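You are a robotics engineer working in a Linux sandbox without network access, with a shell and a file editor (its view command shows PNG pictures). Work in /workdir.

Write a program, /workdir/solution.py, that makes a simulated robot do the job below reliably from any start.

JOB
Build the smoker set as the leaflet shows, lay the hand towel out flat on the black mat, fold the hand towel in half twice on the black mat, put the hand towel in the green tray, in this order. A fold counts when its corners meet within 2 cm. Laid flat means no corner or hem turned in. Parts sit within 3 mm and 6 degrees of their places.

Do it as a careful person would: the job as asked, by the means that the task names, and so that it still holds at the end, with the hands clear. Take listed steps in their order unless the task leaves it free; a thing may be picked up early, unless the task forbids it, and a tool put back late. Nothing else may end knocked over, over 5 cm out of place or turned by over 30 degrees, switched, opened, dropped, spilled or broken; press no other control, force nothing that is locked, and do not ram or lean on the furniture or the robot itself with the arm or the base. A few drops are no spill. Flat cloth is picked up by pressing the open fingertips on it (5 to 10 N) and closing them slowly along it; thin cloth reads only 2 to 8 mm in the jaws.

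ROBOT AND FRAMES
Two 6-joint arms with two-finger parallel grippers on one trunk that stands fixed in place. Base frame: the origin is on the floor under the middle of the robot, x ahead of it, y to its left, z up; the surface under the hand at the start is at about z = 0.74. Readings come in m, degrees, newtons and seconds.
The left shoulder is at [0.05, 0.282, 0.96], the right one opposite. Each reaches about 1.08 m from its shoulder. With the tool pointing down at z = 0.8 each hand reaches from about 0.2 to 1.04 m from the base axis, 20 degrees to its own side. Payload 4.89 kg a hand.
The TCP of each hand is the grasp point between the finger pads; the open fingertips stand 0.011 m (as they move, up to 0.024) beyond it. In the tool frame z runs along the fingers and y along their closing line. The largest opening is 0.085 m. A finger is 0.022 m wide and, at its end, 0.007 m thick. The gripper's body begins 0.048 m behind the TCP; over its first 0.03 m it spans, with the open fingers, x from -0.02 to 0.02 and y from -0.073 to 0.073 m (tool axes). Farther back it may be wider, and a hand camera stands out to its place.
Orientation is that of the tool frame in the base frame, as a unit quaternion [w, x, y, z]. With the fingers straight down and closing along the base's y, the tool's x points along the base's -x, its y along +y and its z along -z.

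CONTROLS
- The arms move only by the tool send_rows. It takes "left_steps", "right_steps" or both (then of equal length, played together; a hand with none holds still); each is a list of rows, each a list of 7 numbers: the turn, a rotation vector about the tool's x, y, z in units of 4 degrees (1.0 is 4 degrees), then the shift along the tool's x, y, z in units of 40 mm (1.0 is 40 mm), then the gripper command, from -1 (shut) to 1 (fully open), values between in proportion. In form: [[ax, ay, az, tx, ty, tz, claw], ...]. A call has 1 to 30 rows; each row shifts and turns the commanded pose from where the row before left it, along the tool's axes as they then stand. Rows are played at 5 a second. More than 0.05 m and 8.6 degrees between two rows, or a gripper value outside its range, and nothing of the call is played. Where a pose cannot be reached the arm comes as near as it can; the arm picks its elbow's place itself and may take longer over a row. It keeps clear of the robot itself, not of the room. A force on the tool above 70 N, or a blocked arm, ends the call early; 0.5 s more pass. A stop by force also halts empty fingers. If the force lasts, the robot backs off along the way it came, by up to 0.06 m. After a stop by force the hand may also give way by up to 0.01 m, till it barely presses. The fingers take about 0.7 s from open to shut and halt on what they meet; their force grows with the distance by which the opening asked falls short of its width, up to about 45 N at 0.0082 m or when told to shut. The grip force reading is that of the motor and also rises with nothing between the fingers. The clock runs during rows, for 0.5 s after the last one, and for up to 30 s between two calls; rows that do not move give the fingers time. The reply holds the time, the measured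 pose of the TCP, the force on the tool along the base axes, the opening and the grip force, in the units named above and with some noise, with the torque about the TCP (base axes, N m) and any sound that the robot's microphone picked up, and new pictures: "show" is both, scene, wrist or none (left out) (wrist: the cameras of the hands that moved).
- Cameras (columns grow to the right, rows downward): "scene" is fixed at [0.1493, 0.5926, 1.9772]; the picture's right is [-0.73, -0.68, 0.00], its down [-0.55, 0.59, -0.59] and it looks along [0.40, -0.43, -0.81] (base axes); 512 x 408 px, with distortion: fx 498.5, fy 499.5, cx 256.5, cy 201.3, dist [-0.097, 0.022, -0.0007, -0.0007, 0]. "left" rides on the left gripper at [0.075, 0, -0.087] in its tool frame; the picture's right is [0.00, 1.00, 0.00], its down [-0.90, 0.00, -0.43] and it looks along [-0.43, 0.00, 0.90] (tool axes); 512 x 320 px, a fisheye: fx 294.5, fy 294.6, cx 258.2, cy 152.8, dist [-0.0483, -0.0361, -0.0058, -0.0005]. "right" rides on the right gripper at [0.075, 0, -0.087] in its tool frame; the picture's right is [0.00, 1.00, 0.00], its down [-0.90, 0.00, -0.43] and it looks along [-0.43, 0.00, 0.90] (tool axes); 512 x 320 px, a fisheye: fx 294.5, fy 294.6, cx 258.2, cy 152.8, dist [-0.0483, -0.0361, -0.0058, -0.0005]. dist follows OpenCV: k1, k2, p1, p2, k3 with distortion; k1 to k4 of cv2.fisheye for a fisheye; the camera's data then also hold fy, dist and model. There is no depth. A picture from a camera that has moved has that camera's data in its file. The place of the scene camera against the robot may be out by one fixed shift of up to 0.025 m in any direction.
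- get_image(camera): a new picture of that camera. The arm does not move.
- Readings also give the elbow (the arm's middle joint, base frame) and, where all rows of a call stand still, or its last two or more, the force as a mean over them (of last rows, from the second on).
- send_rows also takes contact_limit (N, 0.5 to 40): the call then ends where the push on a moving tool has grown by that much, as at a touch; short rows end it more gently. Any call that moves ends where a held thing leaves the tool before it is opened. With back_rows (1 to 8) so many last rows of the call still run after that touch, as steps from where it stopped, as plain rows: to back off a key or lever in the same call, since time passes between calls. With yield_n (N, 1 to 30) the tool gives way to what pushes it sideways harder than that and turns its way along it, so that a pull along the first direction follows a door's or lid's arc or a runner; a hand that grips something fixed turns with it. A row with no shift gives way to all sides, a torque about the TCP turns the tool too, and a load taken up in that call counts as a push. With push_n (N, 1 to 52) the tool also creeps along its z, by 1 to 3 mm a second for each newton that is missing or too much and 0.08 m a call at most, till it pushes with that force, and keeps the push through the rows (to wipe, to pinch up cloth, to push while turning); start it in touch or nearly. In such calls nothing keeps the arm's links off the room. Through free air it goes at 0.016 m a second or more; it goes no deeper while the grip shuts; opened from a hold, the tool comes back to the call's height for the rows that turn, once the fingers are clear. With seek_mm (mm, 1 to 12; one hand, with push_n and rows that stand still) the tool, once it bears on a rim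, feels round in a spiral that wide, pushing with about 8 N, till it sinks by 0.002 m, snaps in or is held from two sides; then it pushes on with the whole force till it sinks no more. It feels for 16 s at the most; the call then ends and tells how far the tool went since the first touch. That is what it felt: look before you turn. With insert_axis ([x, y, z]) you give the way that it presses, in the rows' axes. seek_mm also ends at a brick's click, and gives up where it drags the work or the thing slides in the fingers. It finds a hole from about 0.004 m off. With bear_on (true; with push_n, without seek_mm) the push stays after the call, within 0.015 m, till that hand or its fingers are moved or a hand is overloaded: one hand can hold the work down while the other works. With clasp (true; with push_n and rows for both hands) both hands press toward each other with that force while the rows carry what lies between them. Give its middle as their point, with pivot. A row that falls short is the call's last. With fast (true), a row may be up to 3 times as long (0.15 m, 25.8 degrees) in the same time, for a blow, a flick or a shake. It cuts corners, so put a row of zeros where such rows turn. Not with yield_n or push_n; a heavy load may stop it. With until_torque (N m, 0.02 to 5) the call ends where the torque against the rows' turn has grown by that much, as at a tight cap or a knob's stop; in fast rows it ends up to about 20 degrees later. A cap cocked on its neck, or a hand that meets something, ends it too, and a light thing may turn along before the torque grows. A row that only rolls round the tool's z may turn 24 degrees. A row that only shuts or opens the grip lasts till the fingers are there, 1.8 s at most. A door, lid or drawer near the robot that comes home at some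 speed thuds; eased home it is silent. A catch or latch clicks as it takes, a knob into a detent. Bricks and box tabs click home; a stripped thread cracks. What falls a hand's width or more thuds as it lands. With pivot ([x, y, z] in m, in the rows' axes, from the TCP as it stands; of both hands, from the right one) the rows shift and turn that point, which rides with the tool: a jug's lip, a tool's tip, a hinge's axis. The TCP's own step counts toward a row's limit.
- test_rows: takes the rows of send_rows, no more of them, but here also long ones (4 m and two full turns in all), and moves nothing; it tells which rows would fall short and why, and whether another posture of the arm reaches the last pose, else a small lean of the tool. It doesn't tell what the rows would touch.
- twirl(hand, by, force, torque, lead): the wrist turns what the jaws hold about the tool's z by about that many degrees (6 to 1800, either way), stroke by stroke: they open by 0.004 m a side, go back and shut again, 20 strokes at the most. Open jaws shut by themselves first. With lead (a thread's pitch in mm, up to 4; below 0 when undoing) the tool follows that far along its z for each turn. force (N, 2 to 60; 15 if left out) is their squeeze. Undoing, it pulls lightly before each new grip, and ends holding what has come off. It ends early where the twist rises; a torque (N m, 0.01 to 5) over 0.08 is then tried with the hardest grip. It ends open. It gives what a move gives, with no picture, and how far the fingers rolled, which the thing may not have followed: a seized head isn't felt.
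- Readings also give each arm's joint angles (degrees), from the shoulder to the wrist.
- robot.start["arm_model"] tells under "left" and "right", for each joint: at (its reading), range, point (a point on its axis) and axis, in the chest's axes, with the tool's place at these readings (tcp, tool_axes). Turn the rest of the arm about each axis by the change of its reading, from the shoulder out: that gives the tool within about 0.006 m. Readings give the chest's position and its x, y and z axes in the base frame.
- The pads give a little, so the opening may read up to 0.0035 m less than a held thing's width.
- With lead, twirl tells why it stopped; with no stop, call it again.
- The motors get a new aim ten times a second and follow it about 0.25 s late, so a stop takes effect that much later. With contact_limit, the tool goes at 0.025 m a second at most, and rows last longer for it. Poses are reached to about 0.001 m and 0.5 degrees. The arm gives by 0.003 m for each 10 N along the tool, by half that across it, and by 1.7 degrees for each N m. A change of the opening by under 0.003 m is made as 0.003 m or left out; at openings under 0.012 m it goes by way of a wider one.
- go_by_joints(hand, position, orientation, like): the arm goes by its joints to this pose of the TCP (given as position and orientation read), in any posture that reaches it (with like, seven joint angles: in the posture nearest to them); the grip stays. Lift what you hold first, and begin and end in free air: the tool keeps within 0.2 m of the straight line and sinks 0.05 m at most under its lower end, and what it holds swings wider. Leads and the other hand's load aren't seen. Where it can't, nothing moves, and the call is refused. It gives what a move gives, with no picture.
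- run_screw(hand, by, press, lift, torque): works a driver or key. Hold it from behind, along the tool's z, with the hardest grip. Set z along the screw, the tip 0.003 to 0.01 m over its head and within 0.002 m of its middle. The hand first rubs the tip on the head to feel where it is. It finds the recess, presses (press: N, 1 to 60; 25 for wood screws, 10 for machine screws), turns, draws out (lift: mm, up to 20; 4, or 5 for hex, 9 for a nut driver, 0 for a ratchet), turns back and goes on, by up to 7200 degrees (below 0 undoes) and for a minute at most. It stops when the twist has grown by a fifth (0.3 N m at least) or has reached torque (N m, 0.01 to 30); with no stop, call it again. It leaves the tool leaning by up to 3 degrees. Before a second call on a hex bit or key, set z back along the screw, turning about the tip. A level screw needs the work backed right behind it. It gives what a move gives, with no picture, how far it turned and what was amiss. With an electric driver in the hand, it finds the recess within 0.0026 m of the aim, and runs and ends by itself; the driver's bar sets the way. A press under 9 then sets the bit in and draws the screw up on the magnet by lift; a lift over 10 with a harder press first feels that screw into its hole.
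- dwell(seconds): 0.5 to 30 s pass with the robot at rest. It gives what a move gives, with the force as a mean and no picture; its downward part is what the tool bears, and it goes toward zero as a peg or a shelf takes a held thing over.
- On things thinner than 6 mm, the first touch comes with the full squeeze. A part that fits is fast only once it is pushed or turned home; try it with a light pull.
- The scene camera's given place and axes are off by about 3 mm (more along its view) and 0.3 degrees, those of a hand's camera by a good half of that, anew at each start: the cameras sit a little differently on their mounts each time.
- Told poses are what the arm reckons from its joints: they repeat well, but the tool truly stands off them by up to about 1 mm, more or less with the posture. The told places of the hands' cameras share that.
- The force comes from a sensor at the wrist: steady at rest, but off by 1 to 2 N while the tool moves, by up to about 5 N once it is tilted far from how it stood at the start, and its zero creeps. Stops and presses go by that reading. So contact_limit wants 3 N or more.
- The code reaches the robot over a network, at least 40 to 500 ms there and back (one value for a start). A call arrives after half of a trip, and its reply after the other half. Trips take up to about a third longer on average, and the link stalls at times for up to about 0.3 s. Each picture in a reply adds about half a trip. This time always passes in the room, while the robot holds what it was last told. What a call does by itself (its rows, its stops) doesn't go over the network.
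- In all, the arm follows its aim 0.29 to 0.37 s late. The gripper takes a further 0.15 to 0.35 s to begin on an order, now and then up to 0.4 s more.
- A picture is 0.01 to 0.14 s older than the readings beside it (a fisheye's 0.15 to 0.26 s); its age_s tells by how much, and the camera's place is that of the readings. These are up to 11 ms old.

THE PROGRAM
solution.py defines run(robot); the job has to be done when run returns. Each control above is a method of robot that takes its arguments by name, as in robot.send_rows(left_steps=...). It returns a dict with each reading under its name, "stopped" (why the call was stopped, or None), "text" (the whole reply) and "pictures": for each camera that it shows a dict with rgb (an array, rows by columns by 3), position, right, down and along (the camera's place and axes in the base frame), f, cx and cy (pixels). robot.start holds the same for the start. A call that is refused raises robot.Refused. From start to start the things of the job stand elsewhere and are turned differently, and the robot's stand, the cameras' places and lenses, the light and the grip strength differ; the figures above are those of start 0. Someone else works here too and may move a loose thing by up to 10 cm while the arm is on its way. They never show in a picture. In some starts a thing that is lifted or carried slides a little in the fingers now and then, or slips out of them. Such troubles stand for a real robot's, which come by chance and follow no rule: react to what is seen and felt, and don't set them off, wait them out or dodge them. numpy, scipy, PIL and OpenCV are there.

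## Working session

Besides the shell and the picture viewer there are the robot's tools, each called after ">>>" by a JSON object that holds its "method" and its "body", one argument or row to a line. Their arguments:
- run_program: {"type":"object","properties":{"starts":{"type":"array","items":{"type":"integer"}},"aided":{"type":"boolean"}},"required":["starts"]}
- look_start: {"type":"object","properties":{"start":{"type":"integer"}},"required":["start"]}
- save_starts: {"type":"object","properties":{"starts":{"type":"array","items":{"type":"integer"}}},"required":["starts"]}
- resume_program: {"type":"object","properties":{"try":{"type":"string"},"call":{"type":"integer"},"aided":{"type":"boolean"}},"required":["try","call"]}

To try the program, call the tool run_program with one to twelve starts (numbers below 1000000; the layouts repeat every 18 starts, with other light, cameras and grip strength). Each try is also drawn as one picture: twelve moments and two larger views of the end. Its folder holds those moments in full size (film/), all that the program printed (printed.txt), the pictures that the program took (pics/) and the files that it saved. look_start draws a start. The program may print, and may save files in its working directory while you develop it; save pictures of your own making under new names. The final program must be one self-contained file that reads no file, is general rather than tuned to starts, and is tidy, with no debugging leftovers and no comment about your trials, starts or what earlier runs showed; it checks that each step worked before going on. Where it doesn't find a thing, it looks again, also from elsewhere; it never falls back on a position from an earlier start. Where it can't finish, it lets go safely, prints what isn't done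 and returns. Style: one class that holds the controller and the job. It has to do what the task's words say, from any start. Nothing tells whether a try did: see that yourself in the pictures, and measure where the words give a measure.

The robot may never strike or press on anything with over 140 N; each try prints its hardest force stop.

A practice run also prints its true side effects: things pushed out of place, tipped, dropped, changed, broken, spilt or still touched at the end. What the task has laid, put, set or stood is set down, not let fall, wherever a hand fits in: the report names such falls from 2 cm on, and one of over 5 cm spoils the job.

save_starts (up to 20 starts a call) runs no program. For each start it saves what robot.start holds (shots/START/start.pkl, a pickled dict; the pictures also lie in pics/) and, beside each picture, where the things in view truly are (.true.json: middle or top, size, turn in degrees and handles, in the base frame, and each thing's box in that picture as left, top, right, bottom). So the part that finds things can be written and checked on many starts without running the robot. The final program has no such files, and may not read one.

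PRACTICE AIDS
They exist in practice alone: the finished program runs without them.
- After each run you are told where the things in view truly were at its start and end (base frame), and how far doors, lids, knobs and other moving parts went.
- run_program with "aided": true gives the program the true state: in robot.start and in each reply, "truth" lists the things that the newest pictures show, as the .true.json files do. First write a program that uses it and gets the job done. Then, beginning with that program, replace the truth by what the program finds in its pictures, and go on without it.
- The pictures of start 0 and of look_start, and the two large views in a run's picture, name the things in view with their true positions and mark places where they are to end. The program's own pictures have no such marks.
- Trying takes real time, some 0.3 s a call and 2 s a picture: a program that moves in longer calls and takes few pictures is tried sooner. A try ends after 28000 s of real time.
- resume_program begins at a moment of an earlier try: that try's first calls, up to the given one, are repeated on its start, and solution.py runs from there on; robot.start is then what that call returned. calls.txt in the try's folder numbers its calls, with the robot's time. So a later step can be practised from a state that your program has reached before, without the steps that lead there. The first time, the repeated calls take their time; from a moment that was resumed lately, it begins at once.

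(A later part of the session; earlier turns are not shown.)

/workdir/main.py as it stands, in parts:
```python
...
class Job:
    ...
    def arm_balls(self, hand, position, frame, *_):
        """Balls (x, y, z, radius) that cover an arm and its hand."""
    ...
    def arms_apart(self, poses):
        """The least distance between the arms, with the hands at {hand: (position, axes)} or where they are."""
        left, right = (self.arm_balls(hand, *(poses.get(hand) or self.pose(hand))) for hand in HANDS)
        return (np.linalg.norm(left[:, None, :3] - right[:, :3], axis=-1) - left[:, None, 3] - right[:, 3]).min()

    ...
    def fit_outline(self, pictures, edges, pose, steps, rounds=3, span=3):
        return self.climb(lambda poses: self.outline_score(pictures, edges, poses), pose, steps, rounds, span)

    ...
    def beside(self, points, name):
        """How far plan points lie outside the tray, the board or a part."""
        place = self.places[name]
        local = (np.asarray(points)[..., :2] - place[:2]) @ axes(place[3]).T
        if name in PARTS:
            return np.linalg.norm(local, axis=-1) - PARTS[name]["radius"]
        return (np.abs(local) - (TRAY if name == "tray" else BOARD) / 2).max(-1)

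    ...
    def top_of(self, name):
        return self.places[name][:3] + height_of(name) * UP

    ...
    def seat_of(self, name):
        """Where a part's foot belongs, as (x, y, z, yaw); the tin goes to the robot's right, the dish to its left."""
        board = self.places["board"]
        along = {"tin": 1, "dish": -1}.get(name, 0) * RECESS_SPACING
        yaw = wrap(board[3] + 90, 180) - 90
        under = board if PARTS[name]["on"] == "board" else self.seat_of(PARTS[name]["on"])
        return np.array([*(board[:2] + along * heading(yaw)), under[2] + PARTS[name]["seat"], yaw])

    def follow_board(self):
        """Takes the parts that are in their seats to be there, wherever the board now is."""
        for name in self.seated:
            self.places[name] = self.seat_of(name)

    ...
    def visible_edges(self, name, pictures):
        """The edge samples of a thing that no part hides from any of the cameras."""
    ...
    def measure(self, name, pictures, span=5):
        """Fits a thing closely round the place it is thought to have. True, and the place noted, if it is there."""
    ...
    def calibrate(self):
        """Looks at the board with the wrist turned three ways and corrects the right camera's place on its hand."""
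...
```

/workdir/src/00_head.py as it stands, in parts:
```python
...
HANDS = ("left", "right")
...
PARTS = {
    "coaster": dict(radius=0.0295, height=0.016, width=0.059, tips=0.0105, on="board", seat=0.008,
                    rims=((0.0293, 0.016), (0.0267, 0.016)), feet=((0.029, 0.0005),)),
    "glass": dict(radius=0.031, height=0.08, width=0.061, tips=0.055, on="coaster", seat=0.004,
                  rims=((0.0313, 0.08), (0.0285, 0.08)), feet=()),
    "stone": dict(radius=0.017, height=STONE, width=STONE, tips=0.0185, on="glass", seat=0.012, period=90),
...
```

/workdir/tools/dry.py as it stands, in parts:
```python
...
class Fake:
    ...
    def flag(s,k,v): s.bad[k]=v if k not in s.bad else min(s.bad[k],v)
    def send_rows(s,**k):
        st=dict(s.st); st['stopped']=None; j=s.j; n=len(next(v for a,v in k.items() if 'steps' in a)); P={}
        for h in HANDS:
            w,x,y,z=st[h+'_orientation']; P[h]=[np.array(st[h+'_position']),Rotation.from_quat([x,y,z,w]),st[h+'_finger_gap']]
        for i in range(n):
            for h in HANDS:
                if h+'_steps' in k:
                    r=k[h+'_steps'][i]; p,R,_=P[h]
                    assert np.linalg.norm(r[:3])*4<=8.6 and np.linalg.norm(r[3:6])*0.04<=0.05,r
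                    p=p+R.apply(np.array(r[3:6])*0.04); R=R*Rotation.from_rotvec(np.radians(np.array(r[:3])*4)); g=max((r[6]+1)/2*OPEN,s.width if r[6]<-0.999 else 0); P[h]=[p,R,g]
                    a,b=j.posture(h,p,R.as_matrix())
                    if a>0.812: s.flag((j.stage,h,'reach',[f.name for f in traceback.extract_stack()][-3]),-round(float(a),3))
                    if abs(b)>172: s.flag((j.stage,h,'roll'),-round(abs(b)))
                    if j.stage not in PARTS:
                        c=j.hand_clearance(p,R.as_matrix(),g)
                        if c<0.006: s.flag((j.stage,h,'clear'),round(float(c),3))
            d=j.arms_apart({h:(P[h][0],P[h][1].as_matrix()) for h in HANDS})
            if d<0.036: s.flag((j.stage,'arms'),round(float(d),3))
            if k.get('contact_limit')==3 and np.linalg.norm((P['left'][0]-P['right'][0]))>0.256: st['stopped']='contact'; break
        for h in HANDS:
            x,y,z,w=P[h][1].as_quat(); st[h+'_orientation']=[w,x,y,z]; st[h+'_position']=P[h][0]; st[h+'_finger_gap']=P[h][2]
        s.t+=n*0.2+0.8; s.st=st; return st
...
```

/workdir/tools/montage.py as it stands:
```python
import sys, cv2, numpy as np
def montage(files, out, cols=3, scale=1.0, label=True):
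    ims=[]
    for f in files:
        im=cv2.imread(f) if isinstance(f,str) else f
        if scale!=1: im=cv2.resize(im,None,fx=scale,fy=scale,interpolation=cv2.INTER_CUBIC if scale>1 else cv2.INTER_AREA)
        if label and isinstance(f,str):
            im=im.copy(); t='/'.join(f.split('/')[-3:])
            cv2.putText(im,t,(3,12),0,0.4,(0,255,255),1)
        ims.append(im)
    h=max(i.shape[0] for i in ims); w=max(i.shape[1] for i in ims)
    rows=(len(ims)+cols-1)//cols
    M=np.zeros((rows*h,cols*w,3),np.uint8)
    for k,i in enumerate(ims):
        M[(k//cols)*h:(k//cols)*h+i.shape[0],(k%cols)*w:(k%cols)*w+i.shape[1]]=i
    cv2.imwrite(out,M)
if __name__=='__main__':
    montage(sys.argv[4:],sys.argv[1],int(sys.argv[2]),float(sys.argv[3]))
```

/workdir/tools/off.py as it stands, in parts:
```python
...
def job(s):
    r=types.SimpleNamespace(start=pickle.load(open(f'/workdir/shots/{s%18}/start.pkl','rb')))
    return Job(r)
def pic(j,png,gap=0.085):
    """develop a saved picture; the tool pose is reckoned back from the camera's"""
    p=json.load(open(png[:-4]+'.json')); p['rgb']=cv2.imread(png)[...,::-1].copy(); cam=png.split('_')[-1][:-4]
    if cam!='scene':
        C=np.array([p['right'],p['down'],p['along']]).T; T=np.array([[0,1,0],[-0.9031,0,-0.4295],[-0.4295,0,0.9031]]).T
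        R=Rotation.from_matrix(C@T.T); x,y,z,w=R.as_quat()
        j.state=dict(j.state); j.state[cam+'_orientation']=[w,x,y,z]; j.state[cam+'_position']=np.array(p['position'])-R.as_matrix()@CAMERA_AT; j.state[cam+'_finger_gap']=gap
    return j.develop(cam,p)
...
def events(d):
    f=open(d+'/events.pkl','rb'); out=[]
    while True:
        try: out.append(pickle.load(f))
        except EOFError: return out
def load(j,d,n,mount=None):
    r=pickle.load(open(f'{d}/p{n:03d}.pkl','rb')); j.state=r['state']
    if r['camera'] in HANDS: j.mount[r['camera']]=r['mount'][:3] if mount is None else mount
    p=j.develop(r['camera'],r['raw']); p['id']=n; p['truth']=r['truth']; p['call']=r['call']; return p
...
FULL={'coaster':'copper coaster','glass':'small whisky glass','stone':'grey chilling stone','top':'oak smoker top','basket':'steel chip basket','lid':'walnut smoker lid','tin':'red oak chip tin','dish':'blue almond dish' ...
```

View /tmp/a.png

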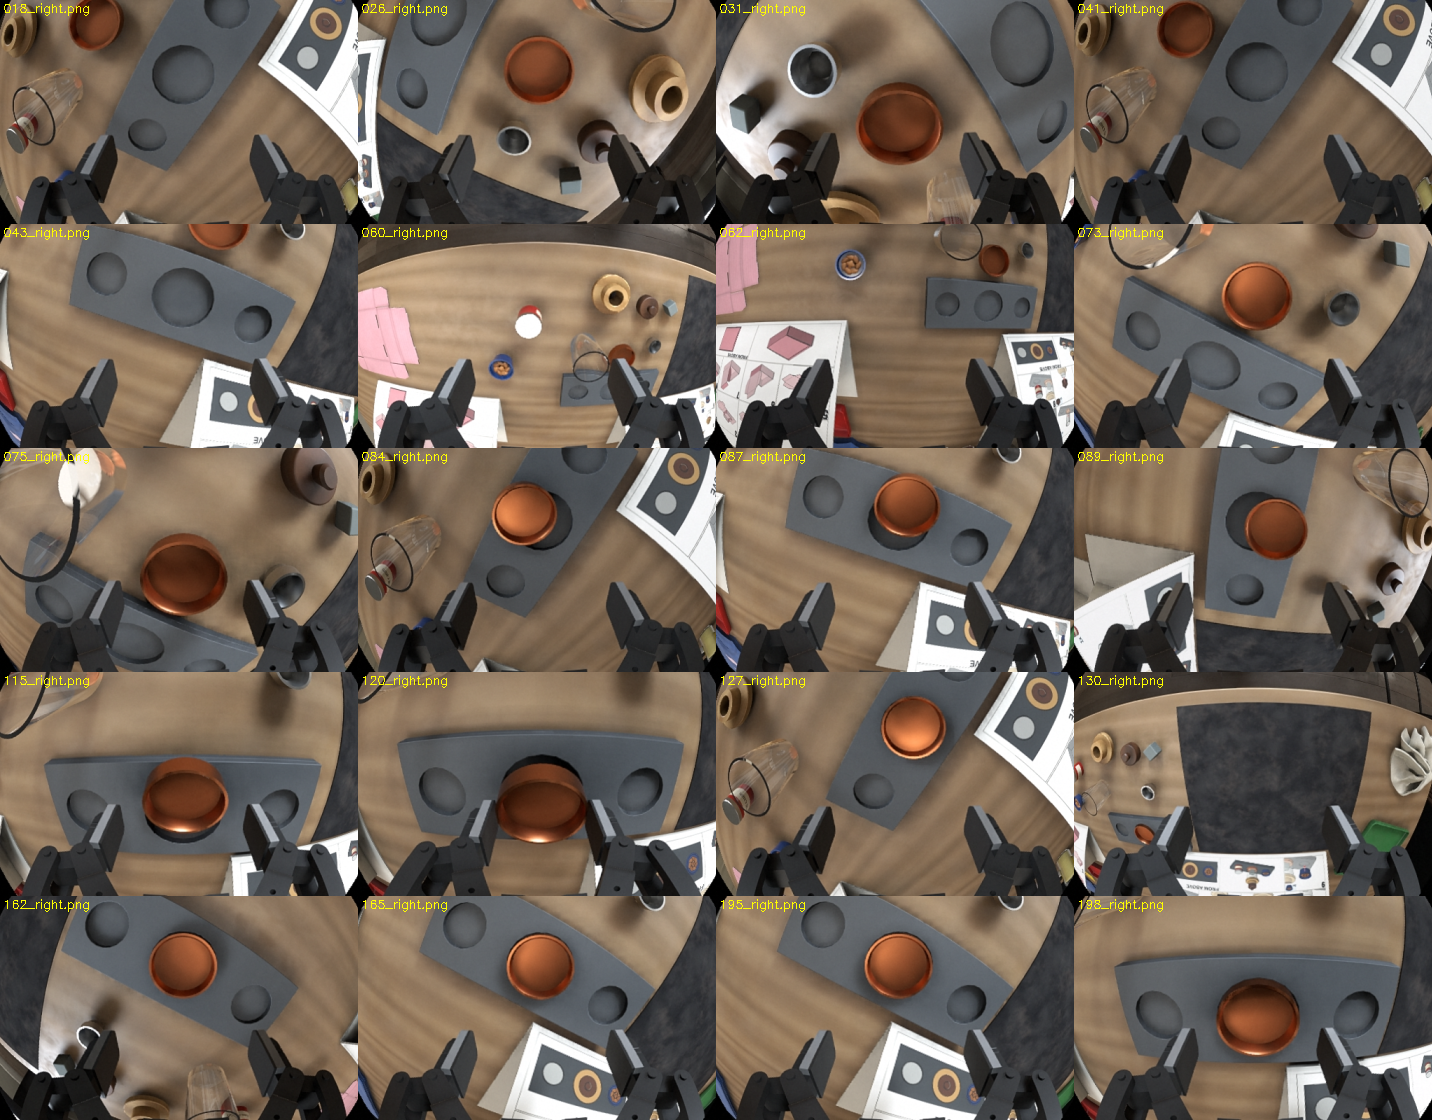

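View /workdir/runs/017_start142/film.png

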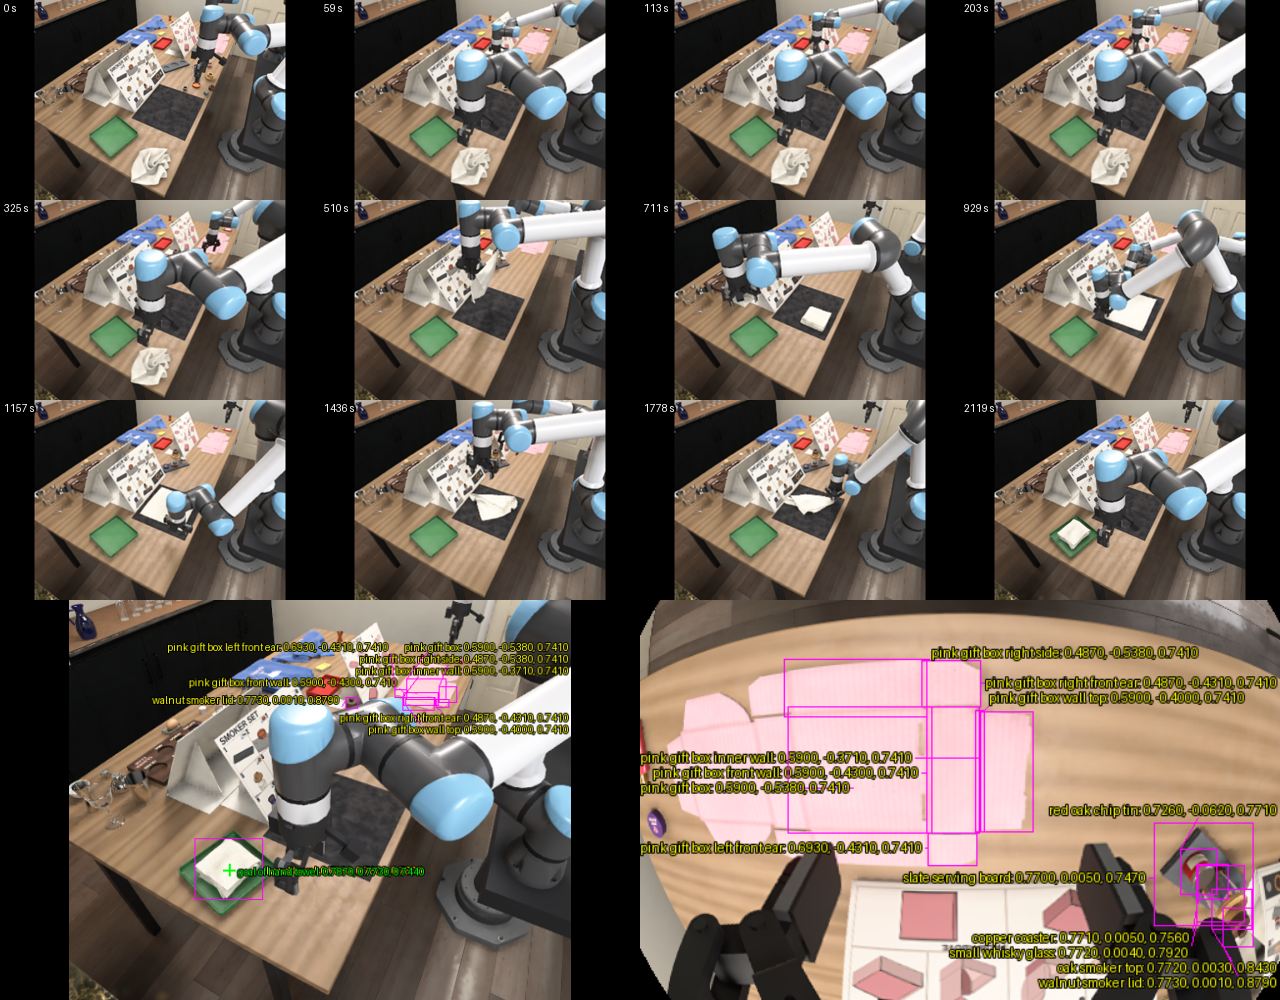

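```bash
cd /workdir && python3 - <<'E'
import json,glob,numpy as np
out=[]
for f in sorted(glob.glob('runs/017_start142/pics/*_right.json')):
    p=json.load(open(f)); P=np.array(p['position']); a=np.array(p['along'])
    out.append('%s:%.2f,%.2f,%.2f'%(f.split('/')[-1][:3],*P))
print(' '.join(out))
E
```

```text
000:0.49,0.01,1.14 003:0.41,0.17,1.10 007:0.41,-0.06,1.10 010:0.61,-0.06,1.10 014:0.61,0.17,1.10 018:0.74,0.05,0.95 021:0.72,-0.01,0.95 023:0.78,-0.05,0.95 027:0.56,0.20,0.92 030:0.51,0.12,0.92 032:0.50,0.10,0.87 039:0.70,-0.02,0.88 047:0.80,0.05,0.93 050:0.75,-0.03,0.93 053:0.60,0.10,0.98 056:0.56,0.01,0.98 058:0.52,0.02,0.93 063:0.70,-0.01,0.95 071:0.80,0.05,0.99 074:0.75,-0.03,0.99 076:0.45,0.26,0.93 079:0.44,0.17,0.93 081:0.40,0.16,0.88 087:0.73,-0.05,0.97 095:0.80,0.05,0.99 097:0.74,-0.03,1.00 100:0.50,0.07,0.94 102:0.45,-0.02,0.94 104:0.41,-0.01,0.89 109:0.70,-0.02,0.98 117:0.80,0.05,1.02 119:0.75,-0.03,1.02 122:0.61,0.28,0.92 124:0.57,0.19,0.93 126:0.53,0.19,0.88 131:0.70,-0.01,1.00 138:0.80,0.05,1.04 140:0.75,-0.03,1.04 143:0.43,0.19,0.94 145:0.42,0.09,0.94 147:0.38,0.08,0.89 153:0.70,-0.01,1.02 160:0.80,0.05,1.06 162:0.74,-0.03,1.06 164:0.57,-0.17,0.95 167:0.49,-0.11,0.95 169:0.59,-0.02,0.91 171:0.39,-0.13,0.91 173:0.59,-0.25,0.91 176:0.46,-0.10,0.90 180:0.66,-0.08,0.91 187:0.75,-0.02,0.96 189:0.70,-0.10,0.96 191:0.63,-0.01,0.93 194:0.57,-0.08,0.93 196:0.51,-0.08,0.86 200:0.76,0.16,0.98 207:0.85,0.12,0.97 209:0.78,0.03,0.93 235:0.58,0.20,1.13 248:0.58,0.20,1.14 261:0.57,0.20,1.14 274:0.57,0.20,1.14 294:0.53,0.21,1.15 313:0.50,0.24,1.13 357:0.57,0.20,1.14 370:0.57,0.20,1.14 382:0.58,0.20,1.14 401:0.53,0.21,1.15 411:0.53,0.21,1.15 423:0.58,0.20,1.14 436:0.57,0.20,1.14 449:0.57,0.20,1.14 460:0.58,0.20,1.14 473:0.57,0.20,1.14 485:0.58,0.20,1.14 504:0.53,0.21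,1.15 523:0.51,0.24,1.14 531:0.58,0.20,1.14 543:0.57,0.20,1.14 557:0.58,0.20,1.14 572:0.57,0.20,1.14 584:0.58,0.20,1.14 598:0.57,0.20,1.14 611:0.58,0.20,1.14 629:0.52,0.21,1.15 648:0.49,0.25,1.13 656:0.58,0.20,1.14 668:0.57,0.20,1.14 680:0.58,0.20,1.14 694:0.57,0.20,1.14 706:0.57,0.20,1.14 711:0.58,0.20,1.14 716:0.57,0.20,1.14 728:0.58,0.20,1.14 740:0.58,0.20,1.14 752:0.57,0.20,1.14 771:0.53,0.20,1.15 789:0.50,0.25,1.14
```

```bash
cd /workdir/tools && cat > t142.py <<'E'
from off import *
d='/workdir/runs/017_start142/pics/'
j=job(142); j.mat=np.array([0.605,0.445]); j.mat_yaw=0
j.places['board']=np.array([0.77,0.005,0.74,57.0-180])
L=iter(['018','021','023'])
j.close_look=lambda *a,**k: pic(j,d+next(L)+'_right.png')
print(j.calibrate(),j.mount['right']*1000,j.places['board'])
for name,ns in (('coaster',(47,50)),('glass',(71,74)),('glass',(95,97)),('top',(117,119)),('basket',(138,140)),('top',(138,140)),('lid',(160,162)),('top',(160,162)),('tin',(187,189)),('dish',(207,209))):
    P=[pic(j,d+'%03d_right.png'%n) for n in ns]
    if name in('coaster','tin','dish'): print(' board',j.measure('board',P,2),j.places['board'].round(4))
    j.places[name]=j.seat_of(name); r=j.measure(name,P,6); print(name,ns,r,j.places[name].round(4),((j.places[name]-j.seat_of(name))*1000)[:2].round(1))
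    if name not in j.seated: j.seated.append(name)
for n in (187,189,200,207,209,235,248,261,274,357,473,584,680,752):
    P=pic(j,d+'%03d_right.png'%n); o=[]
    for name in('board','top','lid'):
        pl,s=j.fit_outline([P],j.visible_edges(name,[P]),j.places[name],(0.001,0.001,0,0),3,5); o.append('%s %s %.2f'%(name,pl[:2].round(4),s))
    print(n,*o)
montage([d+'%03d_right.png'%n for n in(160,162,187,189,200,207,209,235,752)],'/tmp/a.png',3,0.9)
E
python3 t142.py
```

```text
True [-0.28497386  1.48023085 -1.95357925] [ 7.71186916e-01  6.05067198e-03  7.40000000e-01 -1.23025000e+02]
 board True [ 7.71000e-01  6.40000e-03  7.40000e-01 -1.22875e+02]
coaster (47, 50) True [ 7.71600e-01  7.10000e-03  7.48000e-01 -1.22875e+02] [0.6 0.7]
glass (71, 74) True [ 7.70300e-01  7.30000e-03  7.52000e-01 -1.22875e+02] [-0.7  0.8]
glass (95, 97) True [ 7.71800e-01  6.50000e-03  7.52000e-01 -1.22875e+02] [0.8 0.1]
top (117, 119) True [ 7.71000e-01  6.70000e-03  8.24000e-01 -1.22875e+02] [0.1 0.3]
basket (138, 140) True [ 7.70700e-01  7.30000e-03  8.50000e-01 -1.22875e+02] [-0.2  0.8]
top (138, 140) True [ 7.70800e-01  6.60000e-03  8.24000e-01 -1.22875e+02] [-0.1  0.1]
lid (160, 162) True [ 7.70700e-01  6.30000e-03  8.62000e-01 -1.22875e+02] [-0.3 -0.1]
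top (160, 162) True [ 7.70500e-01  6.70000e-03  8.24000e-01 -1.22875e+02] [-0.5  0.2]
 board True [ 7.710e-01  5.800e-03  7.400e-01 -1.228e+02]
tin (187, 189) True [ 7.273e-01 -6.150e-02  7.480e-01 -1.228e+02] [0.3 0.9]
 board True [ 7.713000e-01  5.500000e-03  7.400000e-01 -1.223875e+02]
dish (207, 209) True [ 8.154000e-01  7.500000e-02  7.480000e-01 -1.223875e+02] [0.7 1. ]
187 board [0.7705 0.0065] 0.28 top [0.771  0.0064] 0.37 lid [0.7662 0.002 ] 0.01
189 board [0.7705 0.0057] 0.57 top [0.772  0.0067] 0.46 lid [0.7714 0.0063] 0.40
200 board [0.7713 0.0077] 0.56 top [0.77   0.0062] 0.50 lid [0.7694 0.0065] 0.20
207 board [0.771  0.0057] 0.57 top [0.77   0.0062] 0.49 lid [0.7699 0.0063] 0.43
209 board [0.7715 0.0052] 0.33 top [0.7713 0.0064] 0.39 lid [0.7697 0.0138] 0.03
235 board [ 0.7625 -0.0033] 0.00 top [ 0.7618 -0.0021] 0.00 lid [ 0.7619 -0.0025] 0.00
248 board [ 0.7625 -0.0033] 0.00 top [ 0.7618 -0.0021] 0.00 lid [ 0.7619 -0.0025] 0.00
261 board [ 0.7625 -0.0033] 0.00 top [ 0.7618 -0.0021] 0.00 lid [ 0.7619 -0.0025] 0.00
274 board [ 0.7625 -0.0033] 0.00 top [ 0.7618 -0.0021] 0.00 lid [ 0.7619 -0.0025] 0.00
357 board [ 0.7625 -0.0033] 0.00 top [ 0.7618 -0.0021] 0.00 lid [ 0.7619 -0.0025] 0.00
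473 board [ 0.7625 -0.0033] 0.00 top [ 0.7618 -0.0021] 0.00 lid [ 0.7619 -0.0025] 0.00
584 board [ 0.7625 -0.0033] 0.00 top [ 0.7618 -0.0021] 0.00 lid [ 0.7619 -0.0025] 0.00
680 board [ 0.7625 -0.0033] 0.00 top [ 0.7618 -0.0021] 0.00 lid [ 0.7619 -0.0025] 0.00
752 board [ 0.7625 -0.0033] 0.00 top [ 0.7618 -0.0021] 0.00 lid [ 0.7619 -0.0025] 0.00
```

View /tmp/a.png

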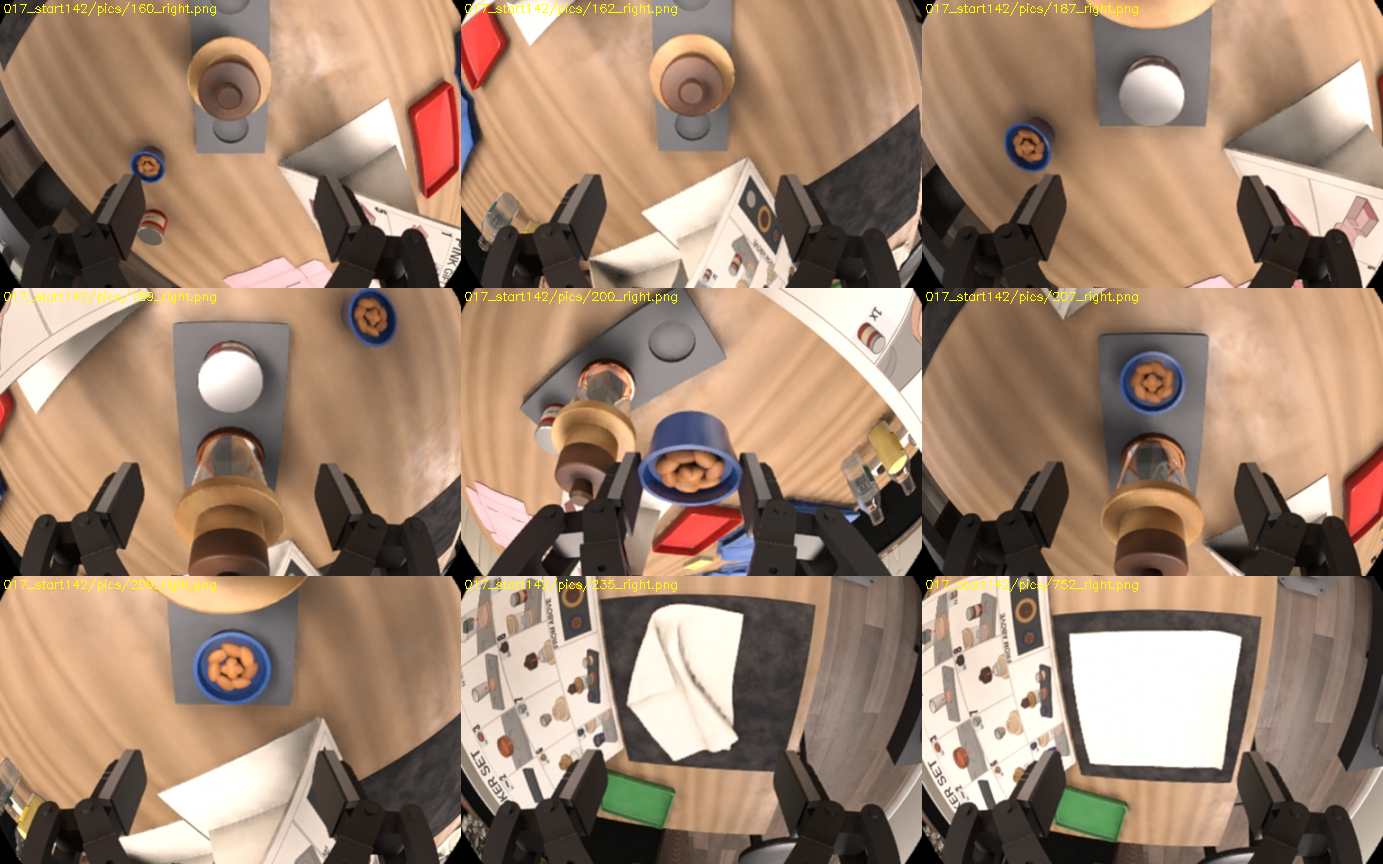

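```bash
cd /workdir/tools && cat > tdrift.py <<'E'
from off import *
for d in sorted(glob.glob('/workdir/runs/01[13]_start*')):
    try: E=events(d)
    except Exception: continue
    S={}
    for e in E:
        for n in('board','coaster','glass','top','lid','stone','basket'):
            t=e['truth'].get(FULL[n])
            if t and (n=='board' or t['centre'][2]>{'coaster':.753,'glass':.79,'top':.83,'lid':.87,'stone':.77,'basket':.85}[n]):
                v=(round(t['centre'][0]*1000),round(t['centre'][1]*1000),round(t['yaw']))
                if not S.get(n) or S[n][-1][1]!=v: S.setdefault(n,[]).append((round(e['t']),v))
    if 'lid' in S:
        print(d[-7:],'T',round(E[-1]['t']),'board',S['board'][-1][1])
        for n in('glass','top','lid'):
            if n in S: b=S['board'][-1][1]; print('    ',n,' '.join('%d:(%d,%d|%d)'%(t,v[0]-b[0],v[1]-b[1],v[2]) for t,v in (S[n] if len(S[n])<8 else S[n][:4]+S[n][-4:])))
E
python3 tdrift.py | cut -c1-220 | head -90
```

```text
start18 T 1677 board (844, -320, -100)
     glass 692:(0,0|-88)
     top 692:(0,0|-78)
     lid 692:(0,1|-4)
start19 T 1617 board (715, -290, -90)
     glass 421:(0,0|151)
     top 421:(-1,0|-174)
     lid 421:(0,0|-133)
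start22 T 1530 board (785, -158, -90)
     glass 521:(1,2|27)
     top 521:(1,3|70)
     lid 521:(0,4|-179)
start23 T 1344 board (878, -271, 176)
     glass 523:(0,0|-53)
     top 523:(0,0|-99)
     lid 523:(0,0|-179)
start25 T 1383 board (712, -285, -90)
     glass 521:(0,-1|166)
     top 521:(0,-1|44)
     lid 521:(-1,0|-9)
start26 T 1344 board (707, -211, 96)
     glass 468:(0,2|40)
     top 468:(1,3|-74)
     lid 468:(0,3|-8)
start27 T 1504 board (815, -290, -90)
     glass 483:(0,-1|-72)
     top 483:(-1,-1|-104)
     lid 483:(1,-1|-179)
start30 T 1494 board (884, -352, -159)
     glass 509:(-1,0|-97)
     top 509:(0,0|114)
     lid 509:(0,-1|-30)
start31 T 1635 board (815, -290, -90)
     glass 507:(-1,0|143)
     top 507:(-1,0|-51)
     lid 507:(1,1|-156)
start32 T 1486 board (881, -382, -90)
     glass 464:(0,0|63)
     top 464:(0,0|117)
     lid 464:(1,0|-12)
start34 T 1289 board (770, 6, 57)
     glass 454:(2,0|-116) 1287:(3,-1|-116)
     top 454:(1,-1|-92) 1287:(2,-2|-91)
     lid 454:(0,-1|-154) 1287:(3,-4|-154)
start35 T 1544 board (865, -290, -90)
     glass 461:(0,0|-6)
     top 461:(0,1|-64)
     lid 461:(0,1|129)
start56 T 1890 board (862, -326, -88)
     glass 421:(1,0|-91)
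     top 421:(1,0|-159)
     lid 421:(1,0|-115)
start58 T 1828 board (788, -156, -89)
     glass 451:(1,1|28)
     top 451:(0,1|70)
     lid 451:(0,3|-179)
start59 T 1928 board (878, -271, 176)
     glass 509:(1,-2|-52)
     top 509:(0,-1|-99)
     lid 509:(1,-1|-179)
start61 T 1836 board (712, -285, -90)
     glass 490:(1,0|166)
     top 490:(0,0|45)
     lid 490:(-1,0|-9)
start62 T 1848 board (709, -211, 97)
     glass 544:(0,3|41)
     top 544:(0,2|-71)
     lid 544:(0,3|-6)
start64 T 1745 board (765, -371, -9)
     glass 562:(-1,0|176)
     top 562:(0,-1|-9)
     lid 562:(0,0|-166)
start66 T 1878 board (884, -352, -159)
     glass 436:(0,-1|-97)
     top 436:(0,-1|114)
     lid 436:(0,0|-30)
start68 T 1741 board (881, -382, -90)
     glass 449:(0,0|64)
     top 449:(0,-1|116)
     lid 449:(-1,0|-12)
start70 T 2086 board (770, 5, 57)
     glass 529:(1,0|-113)
     top 529:(0,0|-92)
     lid 529:(0,-1|-154)
start71 T 2024 board (865, -290, -90)
     glass 446:(1,1|-6)
     top 446:(0,0|-64)
     lid 446:(0,1|168)
```

```bash
cd /workdir/tools && cat > tdrift2.py <<'E'
from off import *
for d in sorted(glob.glob('/workdir/runs/01[013]_start*')):
    try: E=events(d)
    except Exception: continue
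    S=[]; last=None
    for e in E:
        t=e['truth'].get(FULL['lid'])
        if t and t['centre'][2]>.87 and t!=last:
            last=t; S.append((round(e['t']),round(t['centre'][0]*1000),round(t['centre'][1]*1000)))
    if S: print(d[-7:],'T',round(E[-1]['t']),len(S),' '.join('%d:%d,%d'%(s[0],s[1]-S[0][1],s[2]-S[0][2]) for s in S[::max(1,len(S)//7)]+S[-1:]))
print(last)
E
python3 tdrift2.py | cut -c1-330
```

```text
_start0 T 1099 1 501:0,0 501:0,0
start10 T 895 1 412:0,0 412:0,0
start12 T 1559 1 1026:0,0 1026:0,0
start14 T 1144 1 367:0,0 367:0,0
start15 T 1083 1 416:0,0 416:0,0
start16 T 1105 1 432:0,0 432:0,0
_start2 T 979 1 352:0,0 352:0,0
_start3 T 1177 1 388:0,0 388:0,0
_start4 T 1328 1 806:0,0 806:0,0
_start5 T 1059 1 514:0,0 514:0,0
_start6 T 901 1 342:0,0 342:0,0
_start8 T 946 1 437:0,0 437:0,0
start18 T 1677 1 692:0,0 692:0,0
start19 T 1617 1 421:0,0 421:0,0
start22 T 1530 1 521:0,0 521:0,0
start23 T 1344 1 523:0,0 523:0,0
start25 T 1383 1 521:0,0 521:0,0
start26 T 1344 1 468:0,0 468:0,0
start27 T 1504 1 483:0,0 483:0,0
start30 T 1494 1 509:0,0 509:0,0
start31 T 1635 1 507:0,0 507:0,0
start32 T 1486 1 464:0,0 464:0,0
start34 T 1289 2 454:0,0 1287:3,-3 1287:3,-3
start35 T 1544 1 461:0,0 461:0,0
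start56 T 1890 1 421:0,0 421:0,0
start58 T 1828 1 451:0,0 451:0,0
start59 T 1928 1 509:0,0 509:0,0
start61 T 1836 1 490:0,0 490:0,0
start62 T 1848 1 544:0,0 544:0,0
start64 T 1745 1 562:0,0 562:0,0
start66 T 1878 1 436:0,0 436:0,0
start68 T 1741 1 449:0,0 449:0,0
start70 T 2086 1 529:0,0 529:0,0
start71 T 2024 1 446:0,0 446:0,0
{'name': 'walnut smoker lid', 'centre': [0.865, -0.289, 0.879], 'size': [0.045, 0.044, 0.034], 'yaw': 168.0, 'tilt': 0, 'foot_top_z': [0.862, 0.896]}
```

```bash
cd /workdir/tools && sed -n 40,110p dry.py
```

```text
    def read_tin(s):
        for yaw in(-120,0,120): p=s.close_look(s.places['tin'][:3]+0.022*UP,yaw,0.2,42); print('<%d %.2f>'%(s.yaw_of(p['tool'][1]),p['tool'][0][2]-0.74),end='')
    def move_aside(s,name): s.stage=name; s.robot.width=PARTS[name]['width']; super().move_aside(name); print('ASIDE',name,np.round(s.in_mat_frame(s.places[name]),2)); s.stage='push'
    def place_part(s,name): s.stage=name; s.robot.width=PARTS[name]['width']; super().place_part(name); s.stage='push'
    def take(s,name,frame): print(name,round(s.yaw_of(frame)),round(np.degrees(frame[2,0])),end=' '); return super().take(name,frame)
    def corner_points(s,p,*a): print('<%d %d %.3f>'%(s.yaw_of(p['tool'][1]),np.degrees(np.arccos(-p['tool'][1][2,2])),p['tool'][0][2]-0.74),end='')
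    def find_tray(s,*a): return s.places['tray']
    def move(s,*a,**k):
        t=s.robot.t; r=super().move(*a,**k)
        if t==s.robot.t: print('REFUSED',s.stage,[f.name for f in traceback.extract_stack()][-3:-1],end=' ')
        return r
    def let_go(s,hands,*a):
        if s.stage in('lay','fold1'): print('lean',round(np.degrees(np.arccos(-s.pose('right')[1][2,2]))),end=' ')
        return super().let_go(hands,*a)
    def find_towel(s,*a): return s.fake
def rect(j,c,size,yaw=0):
    o=np.concatenate([np.linspace(a,b,int(np.linalg.norm(b-a)/0.002),endpoint=False) for a,b in zip(*(lambda k:(k,np.roll(k,-1,0)))(np.array([(1,-1),(1,1),(-1,1),(-1,-1)])*size/2))])@axes(yaw)+c
    return dict(outline=o,area=np.prod(size),centre=c,body=plan_grid(c,np.array(size)/2,0.006,yaw).reshape(-1,2),whole=True)
for s in map(int,sys.argv[1:]):
    j0=job(s); f=Fake(j0.state); j=J(f); f.j=j; T=truth(s); t0=time.time()
    j.mat=np.array(T['black mat']['top'][:2]); j.mat_yaw=0.0; j.table_near=-0.195; j.table_left=0.47
    v=np.arange(-1,0.6,0.004); j.stands=(v,np.where((v>-0.298)&(v<0.186)|(v<-0.59),0.173,9.0))
    for n,m in {**FULL,'tray':'green tray'}.items():
        t=T.get(m) or dict(centre=j.mat+[0.17,0.32],yaw=0); j.places[n]=np.array([*t['centre'][:2],0.74,t['yaw'] if n in('board','stone','tin','tray') else 0.0])
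    print('\n==',s,end=' ')
    try:
        (j.build_smoker() if not os.environ.get('NOPARTS') else [j.places.pop(n) for n in FULL]); print('sim',round(f.t),'cpu',round(time.time()-t0)); f.width=0.004
        if os.environ.get('NOTOWEL'): print(f.bad); continue
        heap=rect(j,np.array(T['hand towel']['centre'][:2]),np.array([0.15,0.17]),20)
        j.stage='look'; j.fake=heap; j.look_at_towel(heap['centre'])
        j.stage='drag'; j.drag_towel(heap,[]); j.stage='trail'; j.take_a_corner(heap,np.zeros(2),'left',[]); j.trail_towel()
        j.stage='look'; j.look_at_towel(j.mat)
        j.stage='lay'; flat=rect(j,j.on_mat(-0.01,0),np.array([0.275,0.277])); j.hang_and_lay(j.choose_pair(flat,0,[]),[])
        j.stage='look'; j.look_at_towel(j.mat)
        j.stage='close0'; [j.look_at_corner(j.towel_rectangle(flat),k,0.006) for k in(1,-1)]; j.stage='fold1'; j.fold_over(j.towel_rectangle(flat),-heading(0),HANDS,0.004,np.array([-0.004,0.007]))
        j.stage='look'; half=rect(j,j.on_mat(-0.08,0),np.array([0.136,0.277])); j.look_at_towel(half['centre'])
        j.stage='fold2'; j.fold_over(j.towel_rectangle(half),heading(90),['left'],0.008,np.array([-0.003,0.007]))
        j.stage='look'; q=rect(j,j.on_mat(-0.08,0.068),np.array([0.136,0.14])); j.look_at_towel(q['centre'])
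        j.stage='close'; j.look_at_corner(j.towel_rectangle(q),1,0.018)
        j.stage='tray'; j.locate_tray(); print(j.put_in_tray(j.towel_rectangle(q)),end=' ')
        q=rect(j,j.places['tray'][:2],np.array([0.136,0.14]),j.places['tray'][3])
        j.stage='look'; j.look_at_towel(j.places['tray'][:2]); j.stage='close2'; j.look_at_corner(j.towel_rectangle(q),1,0.018); j.stage='untray';  j.take_a_corner(q,heading(135)/2,'left',[],0.022); j.trail_towel()
    except Exception: print(traceback.format_exc()[-500:])
    print('sim',round(f.t),f.bad)
```

```bash
cd /workdir/tools && python3 - <<'E'
s=open('dry.py').read()
s=s.replace('''            d=j.arms_apart(''','''            for h in HANDS:
                if h+'_steps' in k:
                    B=j.arm_balls(h,P[h][0],P[h][1].as_matrix())[:54]
                    for nm in ('lid','top','tin'):
                        if nm in j.places and nm in j.seated:
                            a=np.maximum(j.beside(B[:,:3],nm),0); u=np.maximum(B[:,2]-j.top_of(nm)[2],0); c=np.hypot(a,u)-B[:,3]
                            if c.min()<0.07: s.flag((j.stage,h,'ARM',nm,int(c.argmin())//9),round(float(c.min()),3))
                    low=(B[:,2]-B[:,3]).min()-0.74
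                    if low<0.06: s.flag((j.stage,h,'LOW'),round(float(low),3))
            d=j.arms_apart(''')
s=s.replace("else [j.places.pop(n) for n in FULL]","else [(j.seated.extend(PARTS),j.follow_board())]")
open('dry.py','w').write(s)
E
(NOPARTS=1 python3 dry.py 0 1 2 3 4 5 6 7 8 > /tmp/d1.txt &  NOPARTS=1 python3 dry.py 9 10 11 12 13 14 15 16 17 > /tmp/d2.txt; wait); cat /tmp/d1.txt /tmp/d2.txt | grep -o "^== [0-9]*\|{.*}\|Error.*" | tr '\n' ' ' | sed 's/==/\n==/g' | cut -c1-900
```

```text
== 0 {('trail', 'left', 'LOW'): 0.059, ('lay', 'left', 'LOW'): 0.049, ('lay', 'right', 'LOW'): 0.049, ('fold1', 'left', 'LOW'): 0.049, ('fold1', 'right', 'LOW'): 0.049, ('fold2', 'left', 'LOW'): 0.053, ('tray', 'left', 'LOW'): 0.046, ('untray', 'left', 'LOW'): 0.059} 
== 1 {('trail', 'left', 'LOW'): 0.059, ('lay', 'left', 'LOW'): 0.049, ('lay', 'right', 'LOW'): 0.049, ('fold1', 'left', 'LOW'): 0.049, ('fold1', 'right', 'LOW'): 0.049, ('fold2', 'left', 'LOW'): 0.053, ('tray', 'left', 'LOW'): 0.046, ('untray', 'left', 'LOW'): 0.059} 
== 2 {('drag', 'left', 'reach', 'move'): -0.814, ('trail', 'left', 'LOW'): 0.059, ('lay', 'left', 'LOW'): 0.049, ('lay', 'right', 'LOW'): 0.049, ('fold1', 'left', 'LOW'): 0.049, ('fold1', 'right', 'LOW'): 0.049, ('fold2', 'left', 'LOW'): 0.053, ('tray', 'left', 'LOW'): 0.046, ('untray', 'left', 'LOW'): 0.059} 
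== 3 {('trail', 'left', 'LOW'): 0.059, ('lay', 'left', 'LOW'): 0.049, ('lay', 'right', 'LOW'): 0.049, ('fold1', 'left', 'LOW'): 0.049, ('fold1', 'right', 'LOW'): 0.049, ('fold2', 'left', 'LOW'): 0.053, ('tray', 'left', 'LOW'): 0.046, ('untray', 'left', 'LOW'): 0.059} 
== 4 {('drag', 'left', 'ARM', 'lid', 5): -0.011, ('drag', 'left', 'ARM', 'top', 5): -0.017, ('drag', 'left', 'clear'): -0.022, ('trail', 'left', 'clear'): -0.0, ('trail', 'left', 'ARM', 'lid', 5): 0.027, ('trail', 'left', 'ARM', 'top', 5): 0.055, ('trail', 'left', 'LOW'): 0.059, ('lay', 'left', 'LOW'): 0.049, ('lay', 'right', 'LOW'): 0.049, ('fold2', 'left', 'LOW'): 0.053, ('tray', 'left', 'LOW'): 0.046, ('untray', 'left', 'LOW'): 0.059} 
== 5 {('trail', 'left', 'LOW'): 0.059, ('lay', 'left', 'LOW'): 0.049, ('lay', 'right', 'LOW'): 0.049, ('fold1', 'left', 'LOW'): 0.049, ('fold1', 'right', 'LOW'): 0.049, ('fold2', 'left', 'LOW'): 0.053, ('tray', 'left', 'LOW'): 0.046, ('untray', 'left', 'LOW'): 0.059} 
== 6 {('trail', 'left', 'LOW'): 0.059, ('lay', 'left', 'LOW'): 0.049, ('lay', 'right', 'LOW'): 0.049, ('fold1', 'left', 'LOW'): 0.049, ('fold1', 'right', 'LOW'): 0.049, ('fold2', 'left', 'LOW'): 0.053, ('tray', 'left', 'LOW'): 0.046, ('untray', 'left', 'LOW'): 0.059} 
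== 7 {('trail', 'left', 'LOW'): 0.059, ('lay', 'left', 'LOW'): 0.049, ('lay', 'right', 'LOW'): 0.049, ('fold1', 'left', 'LOW'): 0.049, ('fold1', 'right', 'LOW'): 0.049, ('fold2', 'left', 'LOW'): 0.053, ('tray', 'left', 'LOW'): 0.046, ('untray', 'left', 'LOW'): 0.059} 
== 8 {('drag', 'left', 'ARM', 'top', 5): 0.039, ('drag', 'left', 'clear'): -0.003, ('drag', 'left', 'ARM', 'lid', 5): 0.048, ('trail', 'left', 'ARM', 'lid', 5): 0.067, ('trail', 'left', 'LOW'): 0.059, ('lay', 'right', 'ARM', 'top', 5): 0.06, ('lay', 'left', 'LOW'): 0.049, ('lay', 'right', 'LOW'): 0.049, ('fold1', 'right', 'ARM', 'top', 5): 0.067, ('fold1', 'left', 'LOW'): 0.049, ('fold1', 'right', 'LOW'): 0.049, ('fold2', 'left', 'LOW'): 0.053, ('tray', 'left', 'LOW'): 0.046, ('untray', 'left', 'LOW'): 0.059} 
== 9 {('trail', 'left', 'LOW'): 0.059, ('lay', 'left', 'LOW'): 0.049, ('lay', 'right', 'LOW'): 0.049, ('fold1', 'left', 'LOW'): 0.049, ('fold1', 'right', 'LOW'): 0.049, ('fold2', 'left', 'LOW'): 0.053, ('tray', 'left', 'LOW'): 0.046, ('untray', 'left', 'LOW'): 0.059} 
== 10 {('trail', 'left', 'LOW'): 0.059, ('lay', 'left', 'LOW'): 0.049, ('lay', 'right', 'LOW'): 0.049, ('fold1', 'left', 'LOW'): 0.049, ('fold1', 'right', 'LOW'): 0.049, ('fold2', 'left', 'LOW'): 0.053, ('tray', 'left', 'LOW'): 0.046, ('untray', 'left', 'LOW'): 0.059} 
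== 11 {('trail', 'left', 'LOW'): 0.059, ('lay', 'left', 'LOW'): 0.049, ('lay', 'right', 'LOW'): 0.049, ('fold1', 'left', 'LOW'): 0.049, ('fold1', 'right', 'LOW'): 0.049, ('fold2', 'left', 'LOW'): 0.053, ('tray', 'left', 'LOW'): 0.046, ('untray', 'left', 'LOW'): 0.059} 
== 12 {('trail', 'left', 'LOW'): 0.059, ('lay', 'left', 'LOW'): 0.049, ('lay', 'right', 'LOW'): 0.049, ('fold1', 'left', 'LOW'): 0.049, ('fold1', 'right', 'LOW'): 0.049, ('fold2', 'left', 'LOW'): 0.053, ('tray', 'left', 'LOW'): 0.046, ('untray', 'left', 'LOW'): 0.059} 
== 13 {('trail', 'left', 'LOW'): 0.059, ('lay', 'left', 'LOW'): 0.049, ('lay', 'right', 'LOW'): 0.049, ('fold1', 'left', 'LOW'): 0.049, ('fold1', 'right', 'LOW'): 0.049, ('fold2', 'left', 'LOW'): 0.053, ('tray', 'left', 'LOW'): 0.046, ('untray', 'left', 'LOW'): 0.059} 
== 14 {('trail', 'left', 'LOW'): 0.059, ('lay', 'left', 'LOW'): 0.049, ('lay', 'right', 'LOW'): 0.049, ('fold1', 'right', 'LOW'): 0.049, ('fold1', 'left', 'LOW'): 0.049, ('fold2', 'left', 'LOW'): 0.053, ('tray', 'left', 'LOW'): 0.046, ('untray', 'left', 'LOW'): 0.059} 
== 15 {('trail', 'left', 'LOW'): 0.059, ('lay', 'left', 'LOW'): 0.049, ('lay', 'right', 'LOW'): 0.049, ('fold1', 'left', 'LOW'): 0.049, ('fold1', 'right', 'LOW'): 0.049, ('fold2', 'left', 'LOW'): 0.053, ('tray', 'left', 'LOW'): 0.046, ('untray', 'left', 'LOW'): 0.059} 
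== 16 {('trail', 'left', 'LOW'): 0.059, ('lay', 'right', 'ARM', 'lid', 3): 0.035, ('lay', 'right', 'ARM', 'top', 3): 0.065, ('lay', 'right', 'LOW'): 0.053, ('lay', 'left', 'LOW'): 0.053, ('fold1', 'right', 'ARM', 'lid', 3): 0.011, ('fold1', 'right', 'ARM', 'top', 3): 0.044, ('fold1', 'right', 'LOW'): 0.05, ('fold1', 'left', 'LOW'): 0.053, ('fold2', 'left', 'LOW'): 0.053, ('tray', 'left', 'LOW'): 0.046, ('untray', 'left', 'LOW'): 0.059} 
== 17 {('trail', 'left', 'LOW'): 0.059, ('lay', 'left', 'LOW'): 0.049, ('lay', 'right', 'LOW'): 0.049, ('fold1', 'left', 'LOW'): 0.049, ('fold1', 'right', 'LOW'): 0.049, ('fold2', 'left', 'LOW'): 0.053, ('tray', 'left', 'LOW'): 0.046, ('untray', 'left', 'LOW'): 0.059} 
```

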